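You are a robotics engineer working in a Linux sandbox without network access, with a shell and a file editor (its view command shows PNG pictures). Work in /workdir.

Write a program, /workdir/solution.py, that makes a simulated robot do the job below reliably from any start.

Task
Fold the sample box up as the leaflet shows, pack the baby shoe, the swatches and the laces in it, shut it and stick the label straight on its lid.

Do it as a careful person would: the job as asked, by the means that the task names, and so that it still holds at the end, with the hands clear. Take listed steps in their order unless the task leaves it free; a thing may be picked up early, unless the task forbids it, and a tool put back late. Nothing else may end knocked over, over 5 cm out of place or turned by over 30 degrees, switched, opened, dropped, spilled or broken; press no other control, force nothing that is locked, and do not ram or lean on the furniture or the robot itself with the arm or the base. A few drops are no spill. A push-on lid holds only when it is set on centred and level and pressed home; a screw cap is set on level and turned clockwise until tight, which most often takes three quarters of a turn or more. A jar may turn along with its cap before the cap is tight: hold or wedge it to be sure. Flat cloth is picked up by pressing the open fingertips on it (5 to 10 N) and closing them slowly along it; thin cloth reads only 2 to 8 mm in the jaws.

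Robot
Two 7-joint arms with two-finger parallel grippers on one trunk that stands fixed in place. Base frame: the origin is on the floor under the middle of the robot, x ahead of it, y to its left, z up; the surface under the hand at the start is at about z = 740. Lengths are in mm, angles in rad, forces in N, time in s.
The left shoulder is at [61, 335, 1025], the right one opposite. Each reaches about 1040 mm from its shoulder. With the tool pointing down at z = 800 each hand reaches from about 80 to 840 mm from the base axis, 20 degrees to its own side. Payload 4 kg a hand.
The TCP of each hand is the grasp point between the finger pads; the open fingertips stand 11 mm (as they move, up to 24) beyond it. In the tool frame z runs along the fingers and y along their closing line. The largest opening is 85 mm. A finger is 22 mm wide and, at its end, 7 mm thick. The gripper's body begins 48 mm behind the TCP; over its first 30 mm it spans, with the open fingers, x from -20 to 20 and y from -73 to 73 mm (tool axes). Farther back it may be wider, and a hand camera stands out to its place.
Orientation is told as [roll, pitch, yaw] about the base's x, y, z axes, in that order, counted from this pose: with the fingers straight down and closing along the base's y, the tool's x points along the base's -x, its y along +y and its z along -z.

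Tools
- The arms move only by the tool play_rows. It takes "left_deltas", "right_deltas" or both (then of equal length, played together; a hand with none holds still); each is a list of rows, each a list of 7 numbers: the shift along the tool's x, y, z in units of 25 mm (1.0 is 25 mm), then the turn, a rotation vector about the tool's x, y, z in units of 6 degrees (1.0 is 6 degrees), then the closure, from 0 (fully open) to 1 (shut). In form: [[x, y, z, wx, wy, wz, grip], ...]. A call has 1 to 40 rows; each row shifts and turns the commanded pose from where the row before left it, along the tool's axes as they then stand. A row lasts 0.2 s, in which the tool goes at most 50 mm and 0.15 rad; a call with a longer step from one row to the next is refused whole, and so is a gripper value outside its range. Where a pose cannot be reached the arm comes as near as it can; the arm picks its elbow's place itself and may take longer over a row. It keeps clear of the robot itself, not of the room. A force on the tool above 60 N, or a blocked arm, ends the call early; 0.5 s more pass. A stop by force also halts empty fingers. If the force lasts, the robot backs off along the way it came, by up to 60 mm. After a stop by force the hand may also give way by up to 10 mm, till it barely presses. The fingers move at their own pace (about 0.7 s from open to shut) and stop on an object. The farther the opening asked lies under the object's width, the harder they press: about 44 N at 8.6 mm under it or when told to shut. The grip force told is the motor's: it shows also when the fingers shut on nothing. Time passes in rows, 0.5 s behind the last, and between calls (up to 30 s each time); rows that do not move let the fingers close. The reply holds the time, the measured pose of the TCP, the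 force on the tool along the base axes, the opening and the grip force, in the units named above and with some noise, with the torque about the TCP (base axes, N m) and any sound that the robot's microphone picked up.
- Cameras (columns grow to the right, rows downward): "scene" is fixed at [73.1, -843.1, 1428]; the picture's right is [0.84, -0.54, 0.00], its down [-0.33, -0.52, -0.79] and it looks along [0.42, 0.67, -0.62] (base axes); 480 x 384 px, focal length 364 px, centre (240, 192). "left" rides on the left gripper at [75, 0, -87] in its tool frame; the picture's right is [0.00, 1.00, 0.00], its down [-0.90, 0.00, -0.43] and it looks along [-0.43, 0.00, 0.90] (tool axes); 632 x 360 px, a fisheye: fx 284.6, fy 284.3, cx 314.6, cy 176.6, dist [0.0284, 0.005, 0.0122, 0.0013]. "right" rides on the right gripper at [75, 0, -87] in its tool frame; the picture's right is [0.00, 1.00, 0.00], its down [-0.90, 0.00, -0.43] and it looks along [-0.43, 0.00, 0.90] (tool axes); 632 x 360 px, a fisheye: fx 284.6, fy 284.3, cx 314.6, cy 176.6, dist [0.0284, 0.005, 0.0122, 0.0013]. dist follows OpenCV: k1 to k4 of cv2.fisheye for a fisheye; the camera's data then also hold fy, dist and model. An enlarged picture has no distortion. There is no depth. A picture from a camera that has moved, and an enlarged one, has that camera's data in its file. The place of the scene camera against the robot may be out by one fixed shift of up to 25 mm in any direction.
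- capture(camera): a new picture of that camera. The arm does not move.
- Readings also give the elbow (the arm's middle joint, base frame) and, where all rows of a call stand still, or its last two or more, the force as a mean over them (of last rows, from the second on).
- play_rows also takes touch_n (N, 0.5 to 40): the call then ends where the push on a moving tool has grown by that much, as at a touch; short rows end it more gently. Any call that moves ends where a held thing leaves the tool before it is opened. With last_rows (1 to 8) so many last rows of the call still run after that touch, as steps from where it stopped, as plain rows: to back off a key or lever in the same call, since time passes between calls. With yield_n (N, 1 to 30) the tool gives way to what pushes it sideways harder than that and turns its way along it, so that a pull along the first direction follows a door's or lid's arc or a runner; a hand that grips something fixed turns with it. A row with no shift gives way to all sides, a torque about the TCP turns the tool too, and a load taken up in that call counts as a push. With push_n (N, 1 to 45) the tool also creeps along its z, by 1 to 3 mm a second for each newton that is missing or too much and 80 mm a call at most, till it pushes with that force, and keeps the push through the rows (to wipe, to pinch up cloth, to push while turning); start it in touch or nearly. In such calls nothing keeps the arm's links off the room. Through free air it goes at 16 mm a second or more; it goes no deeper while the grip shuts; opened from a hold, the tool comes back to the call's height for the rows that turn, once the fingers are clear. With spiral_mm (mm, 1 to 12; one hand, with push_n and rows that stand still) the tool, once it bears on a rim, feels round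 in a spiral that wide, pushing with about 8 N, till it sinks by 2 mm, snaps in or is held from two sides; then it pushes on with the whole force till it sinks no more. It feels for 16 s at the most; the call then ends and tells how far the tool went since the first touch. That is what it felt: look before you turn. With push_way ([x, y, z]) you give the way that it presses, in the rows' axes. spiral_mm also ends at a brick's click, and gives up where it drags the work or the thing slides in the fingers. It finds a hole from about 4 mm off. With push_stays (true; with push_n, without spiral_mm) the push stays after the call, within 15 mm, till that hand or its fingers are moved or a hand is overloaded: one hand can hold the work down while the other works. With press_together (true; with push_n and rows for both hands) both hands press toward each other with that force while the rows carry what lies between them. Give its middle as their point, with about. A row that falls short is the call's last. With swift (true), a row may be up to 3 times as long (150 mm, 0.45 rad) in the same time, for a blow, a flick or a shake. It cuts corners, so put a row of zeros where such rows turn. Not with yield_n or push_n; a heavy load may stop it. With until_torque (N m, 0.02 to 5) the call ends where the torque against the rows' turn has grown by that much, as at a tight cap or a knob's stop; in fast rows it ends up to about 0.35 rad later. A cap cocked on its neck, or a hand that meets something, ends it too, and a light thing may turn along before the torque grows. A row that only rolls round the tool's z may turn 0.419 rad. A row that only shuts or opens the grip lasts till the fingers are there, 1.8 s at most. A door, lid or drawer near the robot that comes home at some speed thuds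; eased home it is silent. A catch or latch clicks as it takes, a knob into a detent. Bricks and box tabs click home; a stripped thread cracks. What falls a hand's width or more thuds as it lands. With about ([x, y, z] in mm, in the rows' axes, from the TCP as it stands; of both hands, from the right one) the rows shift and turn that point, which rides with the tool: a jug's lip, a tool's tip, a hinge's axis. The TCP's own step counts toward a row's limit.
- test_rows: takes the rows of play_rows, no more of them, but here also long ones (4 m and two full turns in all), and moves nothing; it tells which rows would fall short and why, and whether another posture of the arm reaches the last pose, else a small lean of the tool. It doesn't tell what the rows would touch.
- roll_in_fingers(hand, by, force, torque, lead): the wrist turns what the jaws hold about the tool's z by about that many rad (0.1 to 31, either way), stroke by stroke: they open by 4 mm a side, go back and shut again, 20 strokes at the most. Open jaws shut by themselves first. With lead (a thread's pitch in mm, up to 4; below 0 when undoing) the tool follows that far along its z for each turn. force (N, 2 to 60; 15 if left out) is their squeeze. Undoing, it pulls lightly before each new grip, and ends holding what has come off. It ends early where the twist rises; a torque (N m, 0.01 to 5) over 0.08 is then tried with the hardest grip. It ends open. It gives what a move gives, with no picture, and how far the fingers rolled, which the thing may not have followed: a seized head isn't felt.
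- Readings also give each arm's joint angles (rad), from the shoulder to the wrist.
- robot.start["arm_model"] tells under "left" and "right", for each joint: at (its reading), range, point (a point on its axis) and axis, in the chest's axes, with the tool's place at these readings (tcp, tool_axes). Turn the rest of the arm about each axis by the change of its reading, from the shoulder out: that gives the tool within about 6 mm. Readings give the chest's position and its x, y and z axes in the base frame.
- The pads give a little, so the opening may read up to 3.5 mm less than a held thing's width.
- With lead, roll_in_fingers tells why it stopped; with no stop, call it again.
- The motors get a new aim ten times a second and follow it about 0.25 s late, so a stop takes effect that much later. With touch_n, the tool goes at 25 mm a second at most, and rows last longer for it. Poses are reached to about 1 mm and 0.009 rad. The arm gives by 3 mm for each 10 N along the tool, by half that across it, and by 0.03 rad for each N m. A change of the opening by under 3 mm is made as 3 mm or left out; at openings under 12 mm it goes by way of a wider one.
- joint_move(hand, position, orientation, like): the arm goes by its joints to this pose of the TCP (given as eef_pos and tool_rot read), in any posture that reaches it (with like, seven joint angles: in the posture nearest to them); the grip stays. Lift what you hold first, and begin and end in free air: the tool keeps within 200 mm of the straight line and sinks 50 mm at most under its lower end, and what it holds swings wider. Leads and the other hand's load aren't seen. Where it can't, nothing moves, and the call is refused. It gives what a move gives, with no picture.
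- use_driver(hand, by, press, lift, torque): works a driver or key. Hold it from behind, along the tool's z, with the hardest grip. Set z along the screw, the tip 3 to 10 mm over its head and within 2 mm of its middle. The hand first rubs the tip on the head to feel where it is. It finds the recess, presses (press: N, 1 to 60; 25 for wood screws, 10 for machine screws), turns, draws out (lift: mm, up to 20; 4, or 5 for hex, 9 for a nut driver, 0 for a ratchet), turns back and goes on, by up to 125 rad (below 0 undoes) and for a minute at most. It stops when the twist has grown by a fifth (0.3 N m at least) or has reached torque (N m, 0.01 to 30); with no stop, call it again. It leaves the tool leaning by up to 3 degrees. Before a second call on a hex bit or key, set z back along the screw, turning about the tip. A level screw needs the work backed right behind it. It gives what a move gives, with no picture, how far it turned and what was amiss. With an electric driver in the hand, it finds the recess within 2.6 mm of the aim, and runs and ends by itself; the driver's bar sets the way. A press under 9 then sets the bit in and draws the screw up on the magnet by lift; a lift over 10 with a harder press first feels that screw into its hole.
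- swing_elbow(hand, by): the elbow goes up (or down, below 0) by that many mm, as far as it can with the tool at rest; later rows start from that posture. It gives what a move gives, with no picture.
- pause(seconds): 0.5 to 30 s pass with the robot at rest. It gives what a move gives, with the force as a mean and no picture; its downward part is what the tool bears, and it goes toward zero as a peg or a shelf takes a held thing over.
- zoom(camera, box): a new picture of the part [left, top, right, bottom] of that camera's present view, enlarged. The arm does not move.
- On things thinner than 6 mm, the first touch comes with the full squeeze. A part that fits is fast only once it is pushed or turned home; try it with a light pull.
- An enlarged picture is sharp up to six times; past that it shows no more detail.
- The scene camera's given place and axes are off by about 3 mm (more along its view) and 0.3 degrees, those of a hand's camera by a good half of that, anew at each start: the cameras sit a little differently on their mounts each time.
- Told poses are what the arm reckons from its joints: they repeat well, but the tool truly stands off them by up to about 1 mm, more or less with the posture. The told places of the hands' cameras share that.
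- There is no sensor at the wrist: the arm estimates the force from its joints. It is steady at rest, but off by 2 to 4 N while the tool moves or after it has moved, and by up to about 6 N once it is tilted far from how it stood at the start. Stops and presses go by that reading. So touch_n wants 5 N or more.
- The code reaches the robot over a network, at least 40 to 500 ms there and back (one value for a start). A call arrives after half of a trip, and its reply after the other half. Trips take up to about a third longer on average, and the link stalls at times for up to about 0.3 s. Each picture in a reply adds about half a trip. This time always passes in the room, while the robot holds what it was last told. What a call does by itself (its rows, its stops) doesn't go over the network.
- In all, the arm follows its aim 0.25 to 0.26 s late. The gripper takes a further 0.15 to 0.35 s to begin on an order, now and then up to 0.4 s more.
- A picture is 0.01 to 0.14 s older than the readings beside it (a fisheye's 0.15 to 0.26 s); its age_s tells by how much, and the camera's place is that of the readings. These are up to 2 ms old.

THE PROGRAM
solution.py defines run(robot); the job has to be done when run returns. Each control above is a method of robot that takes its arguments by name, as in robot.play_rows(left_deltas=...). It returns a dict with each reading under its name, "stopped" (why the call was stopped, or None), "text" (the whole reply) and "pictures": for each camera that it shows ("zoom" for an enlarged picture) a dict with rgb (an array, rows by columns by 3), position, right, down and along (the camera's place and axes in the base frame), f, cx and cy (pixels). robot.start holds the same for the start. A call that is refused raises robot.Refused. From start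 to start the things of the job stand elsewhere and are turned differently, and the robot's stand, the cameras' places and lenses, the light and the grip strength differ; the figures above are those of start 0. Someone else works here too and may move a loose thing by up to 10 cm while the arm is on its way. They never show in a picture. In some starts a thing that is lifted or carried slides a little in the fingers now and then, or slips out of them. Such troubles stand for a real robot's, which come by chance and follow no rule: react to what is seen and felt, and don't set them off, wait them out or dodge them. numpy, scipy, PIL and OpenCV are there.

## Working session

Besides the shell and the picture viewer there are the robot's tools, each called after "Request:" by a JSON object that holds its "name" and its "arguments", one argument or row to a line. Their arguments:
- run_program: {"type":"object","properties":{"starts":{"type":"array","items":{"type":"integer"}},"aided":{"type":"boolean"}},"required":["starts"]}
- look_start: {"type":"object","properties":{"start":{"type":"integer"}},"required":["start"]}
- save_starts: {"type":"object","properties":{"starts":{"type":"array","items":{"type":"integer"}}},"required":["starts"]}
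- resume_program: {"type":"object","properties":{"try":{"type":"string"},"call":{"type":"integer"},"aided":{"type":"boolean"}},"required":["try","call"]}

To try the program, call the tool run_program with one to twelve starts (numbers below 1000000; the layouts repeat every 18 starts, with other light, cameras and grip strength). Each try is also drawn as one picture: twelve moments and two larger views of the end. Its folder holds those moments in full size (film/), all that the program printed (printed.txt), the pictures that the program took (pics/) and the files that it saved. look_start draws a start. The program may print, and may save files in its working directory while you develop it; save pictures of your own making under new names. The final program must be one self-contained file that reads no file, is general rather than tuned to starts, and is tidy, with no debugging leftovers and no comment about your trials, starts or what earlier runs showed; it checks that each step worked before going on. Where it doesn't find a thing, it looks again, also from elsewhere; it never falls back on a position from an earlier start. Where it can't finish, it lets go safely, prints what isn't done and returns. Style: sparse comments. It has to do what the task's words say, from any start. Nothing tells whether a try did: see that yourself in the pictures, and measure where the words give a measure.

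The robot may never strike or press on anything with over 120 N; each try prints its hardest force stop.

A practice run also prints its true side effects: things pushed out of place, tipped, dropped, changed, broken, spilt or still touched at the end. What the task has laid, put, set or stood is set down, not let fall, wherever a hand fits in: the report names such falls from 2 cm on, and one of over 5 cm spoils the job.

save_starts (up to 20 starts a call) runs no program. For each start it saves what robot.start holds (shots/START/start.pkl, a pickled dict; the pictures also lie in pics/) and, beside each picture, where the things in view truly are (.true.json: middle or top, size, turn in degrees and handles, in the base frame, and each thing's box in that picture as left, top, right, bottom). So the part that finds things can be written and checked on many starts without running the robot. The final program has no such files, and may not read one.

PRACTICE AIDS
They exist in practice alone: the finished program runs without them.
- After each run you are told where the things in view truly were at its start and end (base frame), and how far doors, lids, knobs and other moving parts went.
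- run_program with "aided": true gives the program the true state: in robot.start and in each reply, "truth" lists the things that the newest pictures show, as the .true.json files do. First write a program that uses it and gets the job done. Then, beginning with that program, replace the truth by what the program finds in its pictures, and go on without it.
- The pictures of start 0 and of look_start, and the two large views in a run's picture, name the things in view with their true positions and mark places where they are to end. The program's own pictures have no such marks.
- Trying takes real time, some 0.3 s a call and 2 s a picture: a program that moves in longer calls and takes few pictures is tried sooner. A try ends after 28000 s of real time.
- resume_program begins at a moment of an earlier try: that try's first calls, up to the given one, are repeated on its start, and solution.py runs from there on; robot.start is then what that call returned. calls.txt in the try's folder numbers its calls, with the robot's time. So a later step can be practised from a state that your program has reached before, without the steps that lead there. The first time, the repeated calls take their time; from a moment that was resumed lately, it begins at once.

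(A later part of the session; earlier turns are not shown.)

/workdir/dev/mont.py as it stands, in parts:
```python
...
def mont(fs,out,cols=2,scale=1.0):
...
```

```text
start 570: the program ran to its end; ended at 586 s after 281 calls; force stops 0; side effects: none; picture: runs/097_start570/film.png
truly, at the start (base frame, mm): sample box middle [532.0, 60.0, 741.0], turned -81.0 degrees; baby shoe middle [625.0, -255.0, 762.0], turned -11.0 degrees; sample box inside top [536.0, 60.0, 743.0], turned -81.0 degrees; swatches middle [333.0, -173.0, 748.0], turned 163.0 degrees; laces middle [340.0, 398.0, 749.0], turned -23.0 degrees; label middle [623.0, 323.0, 815.0], turned -94.0 degrees; sample box right inner wall middle [565.0, -139.0, 741.0], turned to 0.0 degrees (shut 90.0, open 0.0); sample box right wall top middle [559.0, -103.0, 741.0], turned to 0.0 degrees (shut 90.0, open 0.0); sample box right outer wall middle [553.0, -66.0, 741.0], turned to 0.0 degrees (shut 90.0, open 0.0); sample box right front ear middle [456.0, -73.0, 741.0], turned to -0.0 degrees (shut 90.0, open 0.0); sample box right back ear middle [647.0, -42.0, 741.0], turned to 0.0 degrees (shut 90.0, open 0.0); sample box left inner wall middle [500.0, 259.0, 741.0], turned to 0.0 degrees (shut 90.0, open 0.0); sample box front wall middle [436.0, 44.0, 741.0], turned to 0.0 degrees (shut 90.0, open 0.0); sample box left wall top middle [506.0, 222.0, 741.0], turned to 0.0 degrees (shut 90.0, open 0.0); sample box left outer wall middle [512.0, 186.0, 741.0], turned to 0.0 degrees (shut 90.0, open 0.0); sample box left front ear middle [418.0, 162.0, 741.0], turned to -0.0 degrees (shut 90.0, open 0.0)
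truly, at the end (base frame, mm): label middle [427.0, 28.0, 809.0], turned -92.0 degrees; football boot middle [483.0, -408.0, 775.0], turned 90.0 degrees; label feeder middle [660.0, 320.0, 777.0], turned -93.0 degrees; sample box left wall top middle [426.0, 142.0, 810.0], turned to 79.1 degrees (shut 90.0, open 0.0); sample box left outer wall middle [426.0, 145.0, 776.0], turned to 89.7 degrees (shut 90.0, open 0.0); sample box left inner wall middle [426.0, 138.0, 777.0], turned to 100.2 degrees (shut 90.0, open 0.0); leaflet middle [789.0, -325.0, 873.0], turned -90.0 degrees; sample box lid middle [422.0, 52.0, 807.0], turned to 91.1 degrees (shut 90.0, open 0.0); sample box right wall top middle [417.0, -38.0, 810.0], turned to 76.0 degrees (shut 90.0, open 0.0); sample box back wall middle [485.0, 49.0, 776.0], turned to 91.0 degrees (shut 90.0, open 0.0); sample box right outer wall middle [417.0, -42.0, 776.0], turned to 89.8 degrees (shut 90.0, open 0.0); sample box right inner wall middle [418.0, -35.0, 778.0], turned to 103.2 degrees (shut 90.0, open 0.0); sample box front wall middle [358.0, 55.0, 775.0], turned to 89.3 degrees (shut 90.0, open 0.0)
truly, parts that move: sample box right inner wall turns from 90 (shut) to 0 (open) degrees: 0 at the start, 0 to 130.5 on the way, 103.2 at the end; sample box right wall top turns from 90 (shut) to 0 (open) degrees: 0 at the start, -0.2 to 86.2 on the way, 76 at the end; sample box right outer wall turns from 90 (shut) to 0 (open) degrees: 0 at the start, -1.9 to 90.4 on the way, 89.8 at the end; sample box right front ear turns from 90 (shut) to 0 (open) degrees: -0 at the start, -8.4 to 166 on the way, 89.6 at the end; sample box right back ear turns from 90 (shut) to 0 (open) degrees: 0 at the start, -1.1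 to 172 on the way, 89.6 at the end; sample box left inner wall turns from 90 (shut) to 0 (open) degrees: 0 at the start, 0 to 135 on the way, 100.2 at the end; sample box front wall turns from 90 (shut) to 0 (open) degrees: 0 at the start, 0 to 140.4 on the way, 89.3 at the end; sample box left wall top turns from 90 (shut) to 0 (open) degrees: 0 at the start, 0 to 87.2 on the way, 79.1 at the end

start 571: the program ran to its end; ended at 581 s after 278 calls; force stops 0; side effects: none; picture: runs/097_start571/film.png
truly, at the start (base frame, mm): sample box middle [376.0, -65.0, 741.0], turned -94.0 degrees; baby shoe middle [333.0, -393.0, 762.0], turned 62.0 degrees; sample box inside top [380.0, -65.0, 743.0], turned -94.0 degrees; swatches middle [458.0, -433.0, 748.0], turned 109.0 degrees; laces middle [290.0, 190.0, 749.0], turned 91.0 degrees; label middle [482.0, 255.0, 815.0], turned -123.0 degrees; label feeder middle [513.0, 234.0, 777.0], turned -123.0 degrees; sample box left back ear middle [481.0, 46.0, 741.0], turned to 0.0 degrees (shut 90.0, open 0.0); sample box left inner wall middle [391.0, 136.0, 741.0], turned to 0.0 degrees (shut 90.0, open 0.0); sample box left lid wing middle [579.0, 27.0, 741.0], turned to 0.0 degrees (shut 90.0, open 0.0); sample box left wall top middle [388.0, 99.0, 741.0], turned to 0.0 degrees (shut 90.0, open 0.0); sample box left outer wall middle [385.0, 62.0, 741.0], turned to 0.0 degrees (shut 90.0, open 0.0); sample box back wall middle [474.0, -72.0, 741.0], turned to -0.0 degrees (shut 90.0, open 0.0); sample box lid middle [570.0, -80.0, 741.0], turned to -0.0 degrees (shut 90.0, open 0.0); sample box right back ear middle [463.0, -191.0, 741.0], turned to 0.0 degrees (shut 90.0, open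 0.0); sample box right inner wall middle [361.0, -266.0, 741.0], turned to 0.0 degrees (shut 90.0, open 0.0)
truly, at the end (base frame, mm): sample box inside top [468.0, -83.0, 743.0], turned -94.0 degrees; label middle [465.0, -103.0, 809.0], turned -93.0 degrees; label feeder middle [513.0, 234.0, 777.0], turned -123.0 degrees; sample box right wall top middle [458.0, -173.0, 810.0], turned to 84.1 degrees (shut 90.0, open 0.0); sample box right outer wall middle [457.0, -176.0, 776.0], turned to 89.6 degrees (shut 90.0, open 0.0); sample box right lid wing middle [459.0, -160.0, 782.0], turned to 101.5 degrees (shut 90.0, open 0.0); leaflet middle [739.0, -459.0, 873.0], turned -90.0 degrees; football boot middle [433.0, -558.0, 775.0], turned 90.0 degrees; sample box lid middle [464.0, -83.0, 807.0], turned to 91.1 degrees (shut 90.0, open 0.0); sample box back wall middle [527.0, -87.0, 776.0], turned to 91.0 degrees (shut 90.0, open 0.0); sample box tuck flap middle [402.0, -79.0, 774.0], turned to 88.5 degrees (shut 90.0, open 0.0); sample box front wall middle [399.0, -79.0, 775.0], turned to 89.4 degrees (shut 90.0, open 0.0); sample box left wall top middle [470.0, 7.0, 810.0], turned to 82.1 degrees (shut 90.0, open 0.0); sample box left lid wing middle [469.0, -7.0, 782.0], turned to 103.2 degrees (shut 90.0, open 0.0); sample box left outer wall middle [470.0, 10.0, 776.0], turned to 89.6 degrees (shut 90.0, open 0.0); sample box left inner wall middle [469.0, 3.0, 777.0], turned to 97.3 degrees (shut 90.0, open 0.0)
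truly, parts that move: sample box left back ear turns from 90 (shut) to 0 (open) degrees: 0 at the start, 0 to 171.6 on the way, 89.6 at the end; sample box left inner wall turns from 90 (shut) to 0 (open) degrees: 0 at the start, -0.1 to 135.1 on the way, 97.3 at the end; sample box left lid wing turns from 90 (shut) to 0 (open) degrees: 0 at the start, -1.4 to 172 on the way, 103.2 at the end; sample box left wall top turns from 90 (shut) to 0 (open) degrees: 0 at the start, 0 to 89.2 on the way, 82.1 at the end; sample box left outer wall turns from 90 (shut) to 0 (open) degrees: 0 at the start, -0.1 to 90.5 on the way, 89.6 at the end; sample box back wall turns from 90 (shut) to 0 (open) degrees: -0 at the start, -0.7 to 131.3 on the way, 91 at the end; sample box lid turns from 90 (shut) to 0 (open) degrees: -0 at the start, -47.5 to 91.1 on the way, 91.1 at the end; sample box right back ear turns from 90 (shut) to 0 (open) degrees: 0 at the start, 0 to 172 on the way, 89.6 at the end

start 572: the program ran to its end; ended at 668 s after 324 calls; force stops 0; side effects: none; picture: runs/097_start572/film.png
truly, at the start (base frame, mm): sample box middle [499.0, 31.0, 741.0], turned -87.0 degrees; baby shoe middle [430.0, -272.0, 762.0], turned 92.0 degrees; sample box inside top [503.0, 31.0, 743.0], turned -87.0 degrees; swatches middle [657.0, -300.0, 748.0], turned 6.0 degrees; laces middle [415.0, 345.0, 749.0], turned -164.0 degrees; label middle [535.0, 404.0, 815.0], turned -80.0 degrees; sample box right inner wall middle [511.0, -171.0, 741.0], turned to 0.0 degrees (shut 90.0, open 0.0); sample box right wall top middle [509.0, -134.0, 741.0], turned to 0.0 degrees (shut 90.0, open 0.0); sample box right outer wall middle [506.0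, -97.0, 741.0], turned to 0.0 degrees (shut 90.0, open 0.0); sample box left inner wall middle [487.0, 232.0, 741.0], turned to 0.0 degrees (shut 90.0, open 0.0); sample box left wall top middle [489.0, 195.0, 741.0], turned to 0.0 degrees (shut 90.0, open 0.0); sample box left outer wall middle [491.0, 158.0, 741.0], turned to 0.0 degrees (shut 90.0, open 0.0); sample box right back ear middle [602.0, -82.0, 741.0], turned to 0.0 degrees (shut 90.0, open 0.0); sample box right front ear middle [409.0, -94.0, 741.0], turned to -0.0 degrees (shut 90.0, open 0.0); sample box left back ear middle [588.0, 155.0, 741.0], turned to 0.0 degrees (shut 90.0, open 0.0); sample box left front ear middle [395.0, 143.0, 741.0], turned to -0.0 degrees (shut 90.0, open 0.0)
truly, at the end (base frame, mm): label middle [501.0, 10.0, 809.0], turned -89.0 degrees; label feeder middle [571.0, 410.0, 777.0], turned -80.0 degrees; football boot middle [533.0, -408.0, 775.0], turned 90.0 degrees; sample box left wall top middle [494.0, 120.0, 810.0], turned to 81.3 degrees (shut 90.0, open 0.0); sample box left outer wall middle [494.0, 124.0, 776.0], turned to 89.7 degrees (shut 90.0, open 0.0); sample box left inner wall middle [494.0, 116.0, 777.0], turned to 98.1 degrees (shut 90.0, open 0.0); sample box left lid wing middle [495.0, 106.0, 782.0], turned to 103.2 degrees (shut 90.0, open 0.0); sample box right wall top middle [497.0, -60.0, 810.0], turned to 81.5 degrees (shut 90.0, open 0.0); sample box right outer wall middle [497.0, -63.0, 776.0], turned to 89.7 degrees (shut 90.0, open 0.0); sample box right inner wall middle [497.0, -56.0, 777.0], turned to 97.8 degrees (shut 90.0, open 0.0); sample box lid middle [496.0, 30.0, 807.0], turned to 91.0 degrees (shut 90.0, open 0.0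); leaflet middle [839.0, -325.0, 873.0], turned -90.0 degrees; shoe jack middle [575.0, -649.0, 793.0], turned -180.0 degrees; sample box back wall middle [559.0, 31.0, 776.0], turned to 91.1 degrees (shut 90.0, open 0.0); sample box front wall middle [431.0, 29.0, 775.0], turned to 89.3 degrees (shut 90.0, open 0.0)
truly, parts that move: sample box right inner wall turns from 90 (shut) to 0 (open) degrees: 0 at the start, 0 to 130 on the way, 97.8 at the end; sample box right wall top turns from 90 (shut) to 0 (open) degrees: 0 at the start, -0.4 to 84.8 on the way, 81.5 at the end; sample box right outer wall turns from 90 (shut) to 0 (open) degrees: 0 at the start, -1.9 to 90.5 on the way, 89.7 at the end; sample box left inner wall turns from 90 (shut) to 0 (open) degrees: 0 at the start, 0 to 133.8 on the way, 98.1 at the end; sample box left wall top turns from 90 (shut) to 0 (open) degrees: 0 at the start, 0 to 89.1 on the way, 81.3 at the end; sample box left outer wall turns from 90 (shut) to 0 (open) degrees: 0 at the start, -0.1 to 90.5 on the way, 89.7 at the end; sample box right back ear turns from 90 (shut) to 0 (open) degrees: 0 at the start, -1.2 to 172 on the way, 89.6 at the end; sample box right front ear turns from 90 (shut) to 0 (open) degrees: -0 at the start, -9.6 to 168.9 on the way, 89.6 at the end

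start 573: the program ran to its end; ended at 600 s after 278 calls; force stops 0; side effects: none; picture: runs/097_start573/film.png
truly, at the start (base frame, mm): sample box middle [467.0, 13.0, 741.0], turned -80.0 degrees; baby shoe middle [415.0, -290.0, 762.0], turned -107.0 degrees; sample box inside top [471.0, 14.0, 743.0], turned -80.0 degrees; swatches middle [553.0, -280.0, 748.0], turned 145.0 degrees; laces middle [466.0, 316.0, 749.0], turned 51.0 degrees; label middle [586.0, 327.0, 815.0], turned -86.0 degrees; sample box left back ear middle [542.0, 147.0, 741.0], turned to 0.0 degrees (shut 90.0, open 0.0); sample box right front ear middle [392.0, -121.0, 741.0], turned to -0.0 degrees (shut 90.0, open 0.0); sample box left wall top middle [438.0, 175.0, 741.0], turned to 0.0 degrees (shut 90.0, open 0.0); sample box right outer wall middle [489.0, -113.0, 741.0], turned to 0.0 degrees (shut 90.0, open 0.0); sample box right wall top middle [496.0, -150.0, 741.0], turned to 0.0 degrees (shut 90.0, open 0.0); sample box left outer wall middle [445.0, 138.0, 741.0], turned to 0.0 degrees (shut 90.0, open 0.0); sample box left inner wall middle [432.0, 211.0, 741.0], turned to 0.0 degrees (shut 90.0, open 0.0); sample box right inner wall middle [502.0, -186.0, 741.0], turned to 0.0 degrees (shut 90.0, open 0.0); label feeder middle [623.0, 330.0, 777.0], turned -86.0 degrees; sample box left lid wing middle [641.0, 153.0, 741.0], turned to 0.0 degrees (shut 90.0, open 0.0)
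truly, at the end (base frame, mm): label middle [512.0, -13.0, 809.0], turned -89.0 degrees; label feeder middle [623.0, 330.0, 777.0], turned -86.0 degrees; football boot middle [483.0, -458.0, 775.0], turned 90.0 degrees; sample box left wall top middle [503.0, 100.0, 810.0], turned to 82.0 degrees (shut 90.0, open 0.0); leaflet middle [776.0, -360.0, 873.0], turned -91.0 degrees; sample box right wall top middle [508.0, -80.0, 810.0], turned to 84.3 degrees (shut 90.0, open 0.0); sample box left outer wall middle [503.0, 104.0, 776.0], turned to 89.6 degrees (shut 90.0, open 0.0); sample box left inner wall middle [504.0, 97.0, 777.0], turned to 97.3 degrees (shut 90.0, open 0.0); sample box left lid wing middle [504.0, 86.0, 782.0], turned to 103.2 degrees (shut 90.0, open 0.0); sample box right outer wall middle [508.0, -83.0, 776.0], turned to 89.6 degrees (shut 90.0, open 0.0); sample box right inner wall middle [508.0, -76.0, 777.0], turned to 95.0 degrees (shut 90.0, open 0.0); sample box right lid wing middle [508.0, -67.0, 782.0], turned to 101.8 degrees (shut 90.0, open 0.0); sample box lid middle [506.0, 10.0, 807.0], turned to 91.1 degrees (shut 90.0, open 0.0); sample box back wall middle [569.0, 12.0, 776.0], turned to 91.0 degrees (shut 90.0, open 0.0); sample box front wall middle [441.0, 9.0, 775.0], turned to 89.3 degrees (shut 90.0, open 0.0)
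truly, parts that move: sample box left back ear turns from 90 (shut) to 0 (open) degrees: 0 at the start, -0.4 to 172 on the way, 89.6 at the end; sample box right front ear turns from 90 (shut) to 0 (open) degrees: -0 at the start, -10.9 to 166.5 on the way, 89.6 at the end; sample box left wall top turns from 90 (shut) to 0 (open) degrees: 0 at the start, 0 to 88.3 on the way, 82 at the end; sample box right outer wall turns from 90 (shut) to 0 (open) degrees: 0 at the start, -1.8 to 90.5 on the way, 89.6 at the end; sample box right wall top turns from 90 (shut) to 0 (open) degrees: 0 at the start, -0.1 to 89.2 on the way, 84.3 at the end; sample box left outer wall turns from 90 (shut) to 0 (open) degrees: 0 at the start, -0.1 to 90.5 on the way, 89.6 at the end; sample box left inner wall turns from 90 (shut) to 0 (open) degrees: 0 at the start, 0 to 135.7 on the way, 97.3 at the end; sample box right inner wall turns from 90 (shut) to 0 (open) degrees: 0 at the start, 0 to 134.1 on the way, 95 at the end

start 574: the program ran to its end; ended at 650 s after 278 calls; force stops 0; side effects: none; picture: runs/097_start574/film.png
truly, at the start (base frame, mm): sample box middle [439.0, 88.0, 741.0], turned -99.0 degrees; baby shoe middle [424.0, -257.0, 762.0], turned 57.0 degrees; sample box inside top [443.0, 88.0, 743.0], turned -99.0 degrees; swatches middle [594.0, -205.0, 748.0], turned -57.0 degrees; laces middle [503.0, 417.0, 749.0], turned -94.0 degrees; label middle [643.0, 293.0, 815.0], turned -97.0 degrees; sample box left inner wall middle [472.0, 287.0, 741.0], turned to 0.0 degrees (shut 90.0, open 0.0); label feeder middle [679.0, 289.0, 777.0], turned -97.0 degrees; sample box left wall top middle [466.0, 251.0, 741.0], turned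 to 0.0 degrees (shut 90.0, open 0.0); sample box left outer wall middle [460.0, 214.0, 741.0], turned to 0.0 degrees (shut 90.0, open 0.0); sample box left back ear middle [554.0, 190.0, 741.0], turned to 0.0 degrees (shut 90.0, open 0.0); sample box right inner wall middle [406.0, -111.0, 741.0], turned to 0.0 degrees (shut 90.0, open 0.0); sample box left front ear middle [363.0, 221.0, 741.0], turned to -0.0 degrees (shut 90.0, open 0.0); sample box right wall top middle [412.0, -74.0, 741.0], turned to 0.0 degrees (shut 90.0, open 0.0); sample box left lid wing middle [649.0, 162.0, 741.0], turned to 0.0 degrees (shut 90.0, open 0.0); sample box right outer wall middle [418.0, -38.0, 741.0], turned to 0.0 degrees (shut 90.0, open 0.0)
truly, at the end (base frame, mm): label middle [419.0, 73.0, 809.0], turned -86.0 degrees; football boot middle [533.0, -408.0, 775.0], turned 90.0 degrees; sample box left wall top middle [407.0, 186.0, 810.0], turned to 80.1 degrees (shut 90.0, open 0.0); label feeder middle [679.0, 289.0, 777.0], turned -97.0 degrees; sample box left inner wall middle [407.0, 182.0, 777.0], turned to 99.2 degrees (shut 90.0, open 0.0); sample box lid middle [413.0, 96.0, 807.0], turned to 91.1 degrees (shut 90.0, open 0.0); sample box back wall middle [476.0, 100.0, 776.0], turned to 91.0 degrees (shut 90.0, open 0.0); leaflet middle [821.0, -311.0, 873.0], turned -95.0 degrees; sample box front wall middle [349.0, 92.0, 775.0], turned to 89.3 degrees (shut 90.0, open 0.0); shoe jack middle [575.0, -649.0, 793.0], turned -180.0 degrees; sample box right wall top middle [419.0, 6.0, 810.0], turned to 81.0 degrees (shut 90.0, open 0.0); sample box right inner wall middle [418.0, 10.0, 777.0], turned to 98.3 degrees (shut 90.0, open 0.0); sample box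 right outer wall middle [419.0, 3.0, 776.0], turned to 89.7 degrees (shut 90.0, open 0.0)
truly, parts that move: sample box left inner wall turns from 90 (shut) to 0 (open) degrees: 0 at the start, 0 to 134.5 on the way, 99.2 at the end; sample box left wall top turns from 90 (shut) to 0 (open) degrees: 0 at the start, 0 to 86 on the way, 80.1 at the end; sample box left outer wall turns from 90 (shut) to 0 (open) degrees: 0 at the start, -0.1 to 90.5 on the way, 89.7 at the end; sample box left back ear turns from 90 (shut) to 0 (open) degrees: 0 at the start, 0 to 172 on the way, 89.6 at the end; sample box right inner wall turns from 90 (shut) to 0 (open) degrees: 0 at the start, 0 to 132.3 on the way, 98.3 at the end; sample box left front ear turns from 90 (shut) to 0 (open) degrees: -0 at the start, -1.2 to 171.5 on the way, 89.6 at the end; sample box right wall top turns from 90 (shut) to 0 (open) degrees: 0 at the start, -0.5 to 88.2 on the way, 81 at the end; sample box left lid wing turns from 90 (shut) to 0 (open) degrees: 0 at the start, -1.4 to 172 on the way, 103.2 at the end

start 575: the program ran to its end; ended at 624 s after 278 calls; force stops 0; side effects: none; picture: runs/097_start575/film.png
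truly, at the start (base frame, mm): sample box middle [431.0, -31.0, 741.0], turned -104.0 degrees; baby shoe middle [469.0, -397.0, 762.0], turned -71.0 degrees; sample box inside top [434.0, -32.0, 743.0], turned -104.0 degrees; swatches middle [608.0, -370.0, 748.0], turned 114.0 degrees; laces middle [358.0, 311.0, 749.0], turned -166.0 degrees; label middle [589.0, 220.0, 815.0], turned -106.0 degrees; sample box right back ear middle [497.0, -170.0, 741.0], turned to 0.0 degrees (shut 90.0, open 0.0); sample box right wall top middle [392.0, -192.0, 741.0], turned to 0.0 degrees (shut 90.0, open 0.0); sample box right inner wall middle [383.0, -227.0, 741.0], turned to 0.0 degrees (shut 90.0, open 0.0); sample box right lid wing middle [595.0, -182.0, 741.0], turned to 0.0 degrees (shut 90.0, open 0.0); sample box right outer wall middle [400.0, -155.0, 741.0], turned to 0.0 degrees (shut 90.0, open 0.0); sample box left inner wall middle [478.0, 165.0, 741.0], turned to 0.0 degrees (shut 90.0, open 0.0); sample box left wall top middle [469.0, 129.0, 741.0], turned to 0.0 degrees (shut 90.0, open 0.0); sample box left outer wall middle [461.0, 93.0, 741.0], turned to 0.0 degrees (shut 90.0, open 0.0); sample box left front ear middle [365.0, 107.0, 741.0], turned to -0.0 degrees (shut 90.0, open 0.0); sample box back wall middle [526.0, -55.0, 741.0], turned to -0.0 degrees (shut 90.0, open 0.0)
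truly, at the end (base frame, mm): label middle [398.0, -71.0, 809.0], turned -98.0 degrees; football boot middle [483.0, -508.0, 775.0], turned 90.0 degrees; label feeder middle [624.0, 210.0, 777.0], turned -106.0 degrees; sample box right wall top middle [385.0, -138.0, 810.0], turned to 78.4 degrees (shut 90.0, open 0.0); sample box right outer wall middle [384.0, -142.0, 776.0], turned to 89.7 degrees (shut 90.0, open 0.0); sample box right inner wall middle [385.0, -135.0, 777.0], turned to 100.8 degrees (shut 90.0, open 0.0); leaflet middle [779.0, -409.0, 873.0], turned -85.0 degrees; sample box right lid wing middle [387.0, -125.0, 782.0], turned to 102.1 degrees (shut 90.0, open 0.0); sample box back wall middle [461.0, -59.0, 776.0], turned to 91.0 degrees (shut 90.0, open 0.0); sample box lid middle [399.0, -49.0, 807.0], turned to 91.1 degrees (shut 90.0, open 0.0); sample box left wall top middle [413.0, 40.0, 810.0], turned to 78.8 degrees (shut 90.0, open 0.0); sample box left outer wall middle [414.0, 43.0, 776.0], turned to 89.7 degrees (shut 90.0, open 0.0); sample box left inner wall middle [413.0, 36.0, 777.0], turned to 100.5 degrees (shut 90.0, open 0.0); sample box left lid wing middle [411.0, 26.0, 782.0], turned to 103.1 degrees (shut 90.0, open 0.0); sample box front wall middle [335.0, -39.0, 775.0], turned to 89.3 degrees (shut 90.0, open 0.0); shoe jack middle [525.0, -749.0, 793.0], turned -180.0 degrees
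truly, parts that move: sample box right back ear turns from 90 (shut) to 0 (open) degrees: 0 at the start, 0 to 172 on the way, 89.6 at the end; sample box right wall top turns from 90 (shut) to 0 (open) degrees: 0 at the start, -0.1 to 86.3 on the way, 78.4 at the end; sample box right inner wall turns from 90 (shut) to 0 (open) degrees: 0 at the start, 0 to 135 on the way, 100.8 at the end; sample box right lid wing turns from 90 (shut) to 0 (open) degrees: 0 at the start, -1.5 to 172 on the way, 102.1 at the end; sample box right outer wall turns from 90 (shut) to 0 (open) degrees: 0 at the start, -2.1 to 90.4 on the way, 89.7 at the end; sample box left inner wall turns from 90 (shut) to 0 (open) degrees: 0 at the start, 0 to 135.9 on the way, 100.5 at the end; sample box left wall top turns from 90 (shut) to 0 (open) degrees: 0 at the start, 0 to 87.3 on the way, 78.8 at the end; sample box left outer wall turns from 90 (shut) to 0 (open) degrees: 0 at the start, -0.1 to 90.5 on the way, 89.7 at the end
```

```bash
cd /workdir; for d in runs/097_start*; do echo "$d: $(cat $d/printed.txt | head -3)"; done; ls runs/097_start569 runs/097_start569/film; ls runs/097_start569/pics | wc -l; ls runs/097_start569/pics | tail -40 | tr '\n' ' '; cat dev/mont.py
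```

```text
runs/097_start564: 
runs/097_start565: 
runs/097_start566: 
runs/097_start567: 
runs/097_start568: 
runs/097_start569: 
runs/097_start570: 
runs/097_start571: 
runs/097_start572: 
runs/097_start573: 
runs/097_start574: 
runs/097_start575: 
runs/097_start569:
calls.txt
film
film.png
pics
printed.txt
solution.py

runs/097_start569/film:
00_0s.png
01_43s.png
02_68s.png
03_110s.png
04_160s.png
05_202s.png
06_285s.png
07_357s.png
08_492s.png
09_678s.png
10_754s.png
11_849s.png
100
248_right.json 248_right.png 253_left.json 253_left.png 257_left.json 257_left.png 269_left.json 269_left.png 273_left.json 273_left.png 277_left.json 277_left.png 280_left.json 280_left.png 281_right.json 281_right.png 288_left.json 288_left.png 305_left.json 305_left.png 309_left.json 309_left.png 322_left.json 322_left.png 341_right.json 341_right.png 369_right.json 369_right.png 373_right.json 373_right.png 379_left.json 379_left.png 391_right.json 391_right.png 394_right.json 394_right.png 404_right.json 404_right.png 412_right.json 412_right.png import sys,glob
from PIL import Image, ImageDraw
def mont(fs,out,cols=2,scale=1.0):
    ims=[Image.open(f).convert('RGB') for f in fs]
    ims=[i.resize((int(i.width*scale),int(i.height*scale)),Image.LANCZOS) if scale!=1 else i for i in ims]
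    w=max(i.width for i in ims);h=max(i.height for i in ims)
    rows=(len(ims)+cols-1)//cols
    W=Image.new('RGB',(w*cols,h*rows))
    for k,(i,f) in enumerate(zip(ims,fs)):
        ImageDraw.Draw(i).text((3,3),f.split('/')[-1][:-4],fill=(255,0,255))
        W.paste(i,(w*(k%cols),h*(k//cols)))
    W.save(out)
if __name__=='__main__':
    cols=int(sys.argv[1]); sc=float(sys.argv[2])
    mont(sys.argv[3:],'/workdir/tmp/a.png',cols,sc)
```

View /workdir/runs/097_start569/film.png

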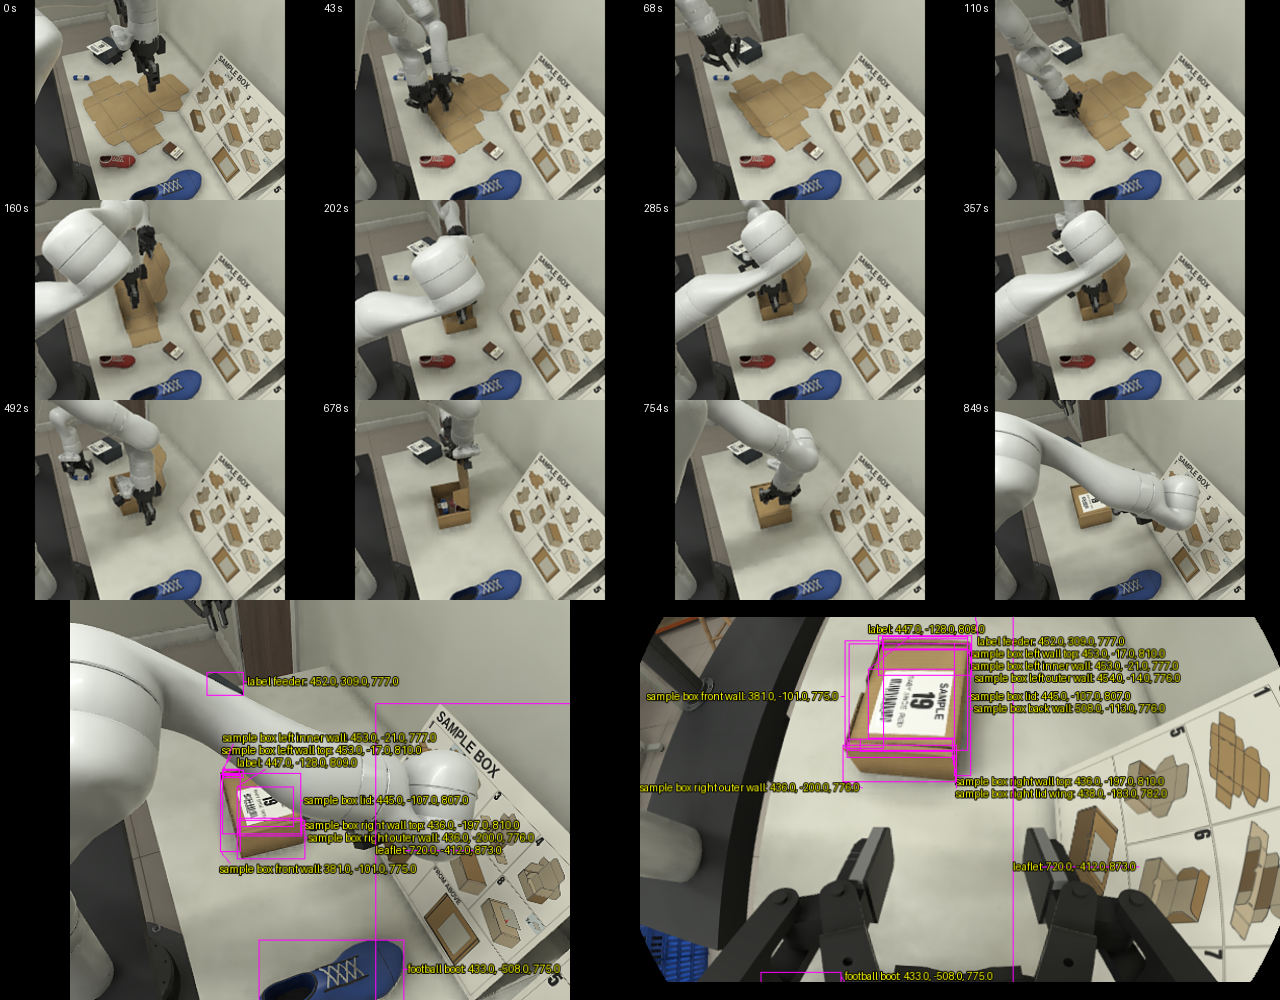

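```bash
cd /workdir; python3 - <<'E'
import glob,sys
sys.path.insert(0,'dev')
from mont import mont
fs=[];gs=[]
for d in sorted(glob.glob('runs/097_start*')):
    p=sorted(glob.glob(d+'/pics/*.png'))
    i=max(k for k,f in enumerate(p) if f.endswith('left.png'))
    r=[f for f in p[:i] if f.endswith('right.png')]
    # right-hand pictures before the label look: tray, shut, side
    j=[k for k,f in enumerate(p[:i]) if f.endswith('left.png')]
    last_pack=max(k for k in j if p[k+1].endswith('right.png') and p[k+2].endswith('right.png'))
    fs.append(p[last_pack+1]); gs.append(p[-1])
    print(d,len(p),p[last_pack+1][-14:])
mont(fs,'tmp/a.png',3,0.72); mont(gs,'tmp/b.png',3,0.72)
E
```

```text
runs/097_start564 34 /260_right.png
runs/097_start565 34 /260_right.png
runs/097_start566 33 /265_right.png
runs/097_start567 34 /257_right.png
runs/097_start568 34 /263_right.png
runs/097_start569 50 /341_right.png
runs/097_start570 34 /259_right.png
runs/097_start571 33 /256_right.png
runs/097_start572 41 /302_right.png
runs/097_start573 33 /257_right.png
runs/097_start574 33 /257_right.png
runs/097_start575 34 /257_right.png
```

View /workdir/tmp/a.png

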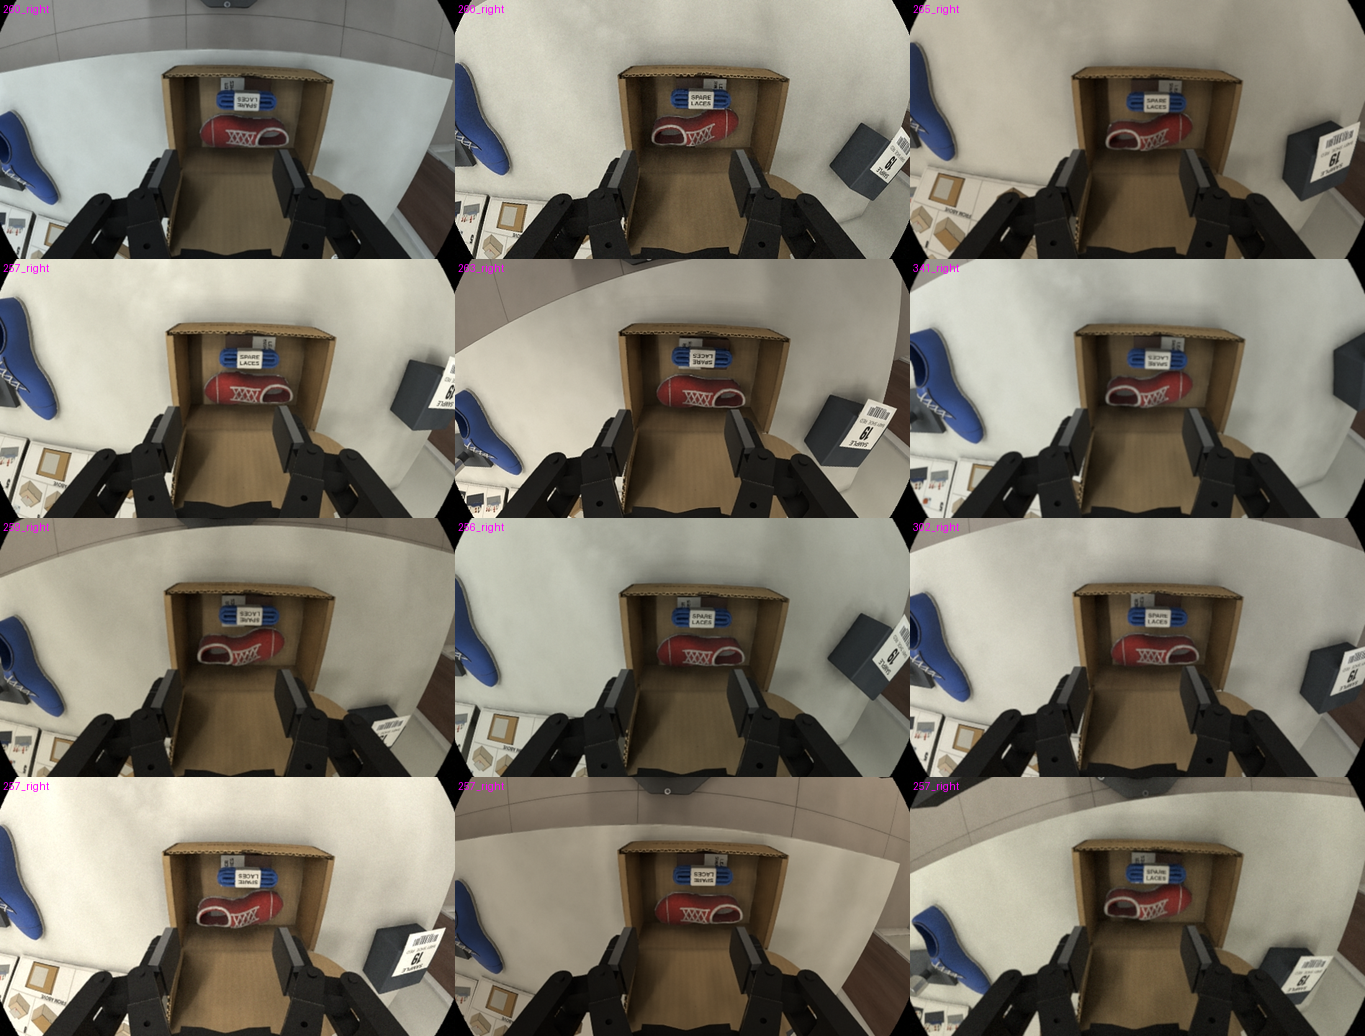

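View /workdir/tmp/b.png

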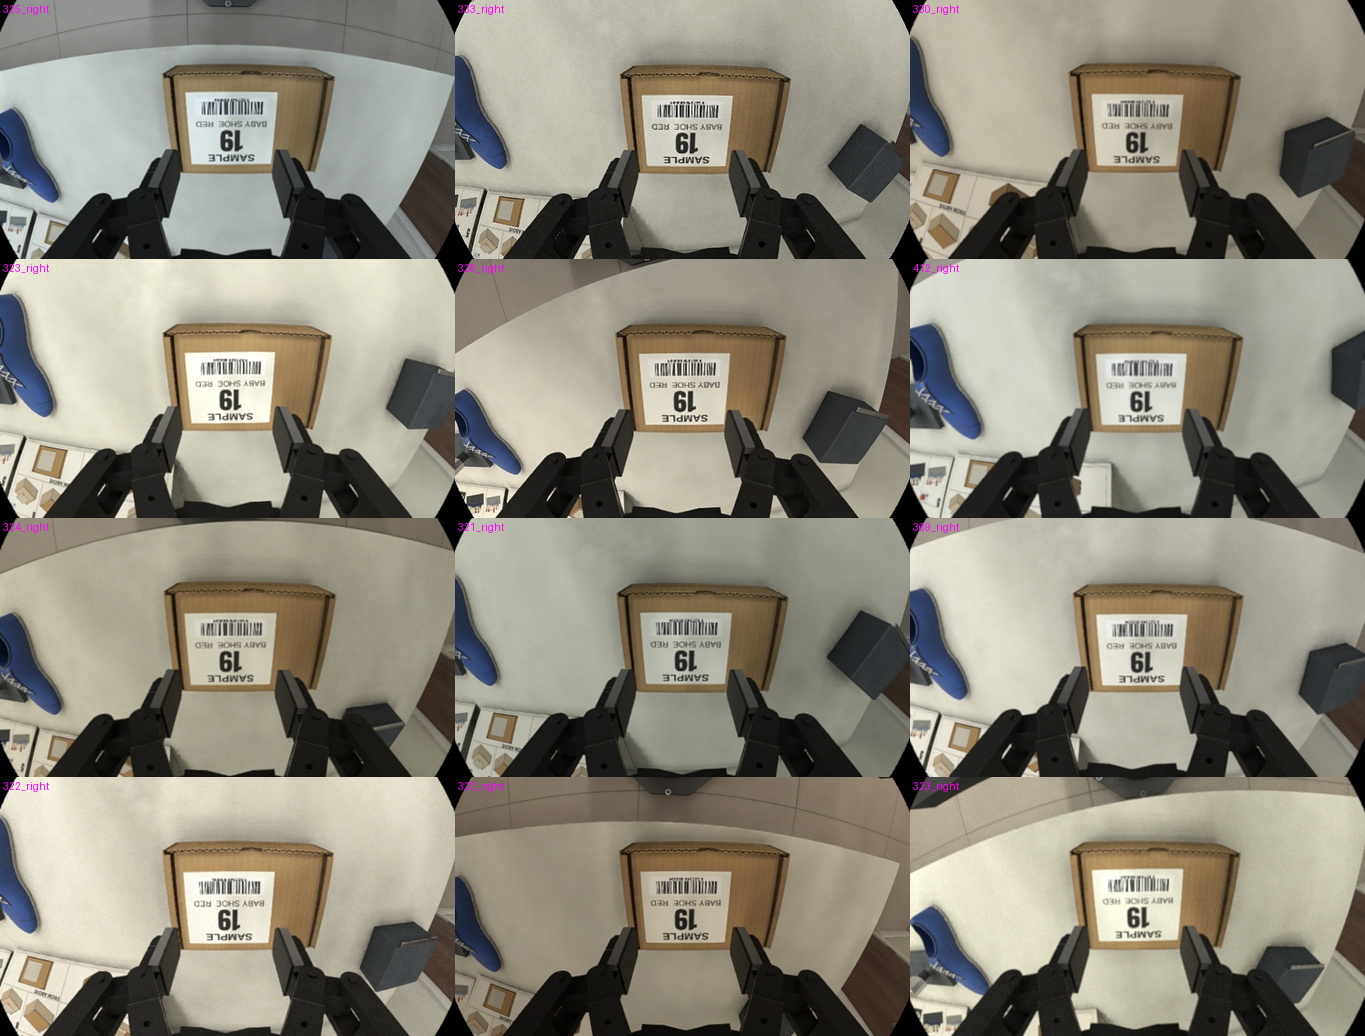

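```bash
cd /workdir; ls runs/097_start569/pics/*.png | xargs -n1 basename | tr '\n' ' '; echo; ls runs/097_start572/pics/*.png | xargs -n1 basename | tr '\n' ' '; echo; ls runs/097_start564/pics/*.png | xargs -n1 basename | tr '\n' ' '; echo; ls runs/097_start565/pics/*.png | xargs -n1 basename | tr '\n' ' '; cd runs/097_start569/pics; python3 /workdir/dev/mont.py 3 0.66 248_right.png 253_left.png 257_left.png 269_left.png 273_left.png 277_left.png 280_left.png 288_left.png 305_left.png 309_left.png 322_left.png 341_right.png
```

```text
000_left.png 000_right.png 000_scene.png 004_left.png 005_right.png 009_left.png 010_right.png 015_left.png 016_right.png 021_right.png 031_right.png 046_left.png 047_right.png 051_left.png 052_right.png 056_left.png 057_right.png 062_right.png 092_right.png 107_right.png 139_right.png 152_left.png 160_left.png 192_left.png 205_right.png 209_right.png 212_right.png 226_right.png 230_right.png 234_right.png 248_right.png 253_left.png 257_left.png 269_left.png 273_left.png 277_left.png 280_left.png 281_right.png 288_left.png 305_left.png 309_left.png 322_left.png 341_right.png 369_right.png 373_right.png 379_left.png 391_right.png 394_right.png 404_right.png 412_right.png 
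000_left.png 000_right.png 000_scene.png 004_left.png 005_right.png 009_left.png 010_right.png 014_left.png 015_right.png 020_right.png 028_right.png 058_right.png 074_right.png 116_right.png 131_left.png 139_left.png 170_left.png 183_right.png 187_right.png 190_right.png 204_right.png 208_right.png 212_right.png 225_right.png 229_right.png 232_right.png 241_left.png 242_right.png 245_right.png 260_right.png 265_left.png 269_left.png 282_left.png 302_right.png 329_right.png 332_right.png 336_left.png 349_right.png 352_right.png 362_right.png 369_right.png 
000_left.png 000_right.png 000_scene.png 004_left.png 005_right.png 009_left.png 010_right.png 015_left.png 016_right.png 021_right.png 029_right.png 059_right.png 075_right.png 108_right.png 123_left.png 131_left.png 160_left.png 174_right.png 178_right.png 181_right.png 195_right.png 199_right.png 204_right.png 217_right.png 222_left.png 227_left.png 240_left.png 260_right.png 287_right.png 290_right.png 295_left.png 308_right.png 317_right.png 325_right.png 
000_left.png 000_right.png 000_scene.png 004_left.png 005_right.png 009_left.png 010_right.png 014_left.png 015_right.png 020_right.png 028_right.png 059_right.png 075_right.png 108_right.png 122_left.png 130_left.png 163_left.png 175_right.png 179_right.png 182_right.png 196_right.png 200_right.png 205_right.png 218_right.png 223_left.png 228_left.png 241_left.png 260_right.png 289_right.png 292_right.png 296_left.png 309_right.png 325_right.png 333_right.png 
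```

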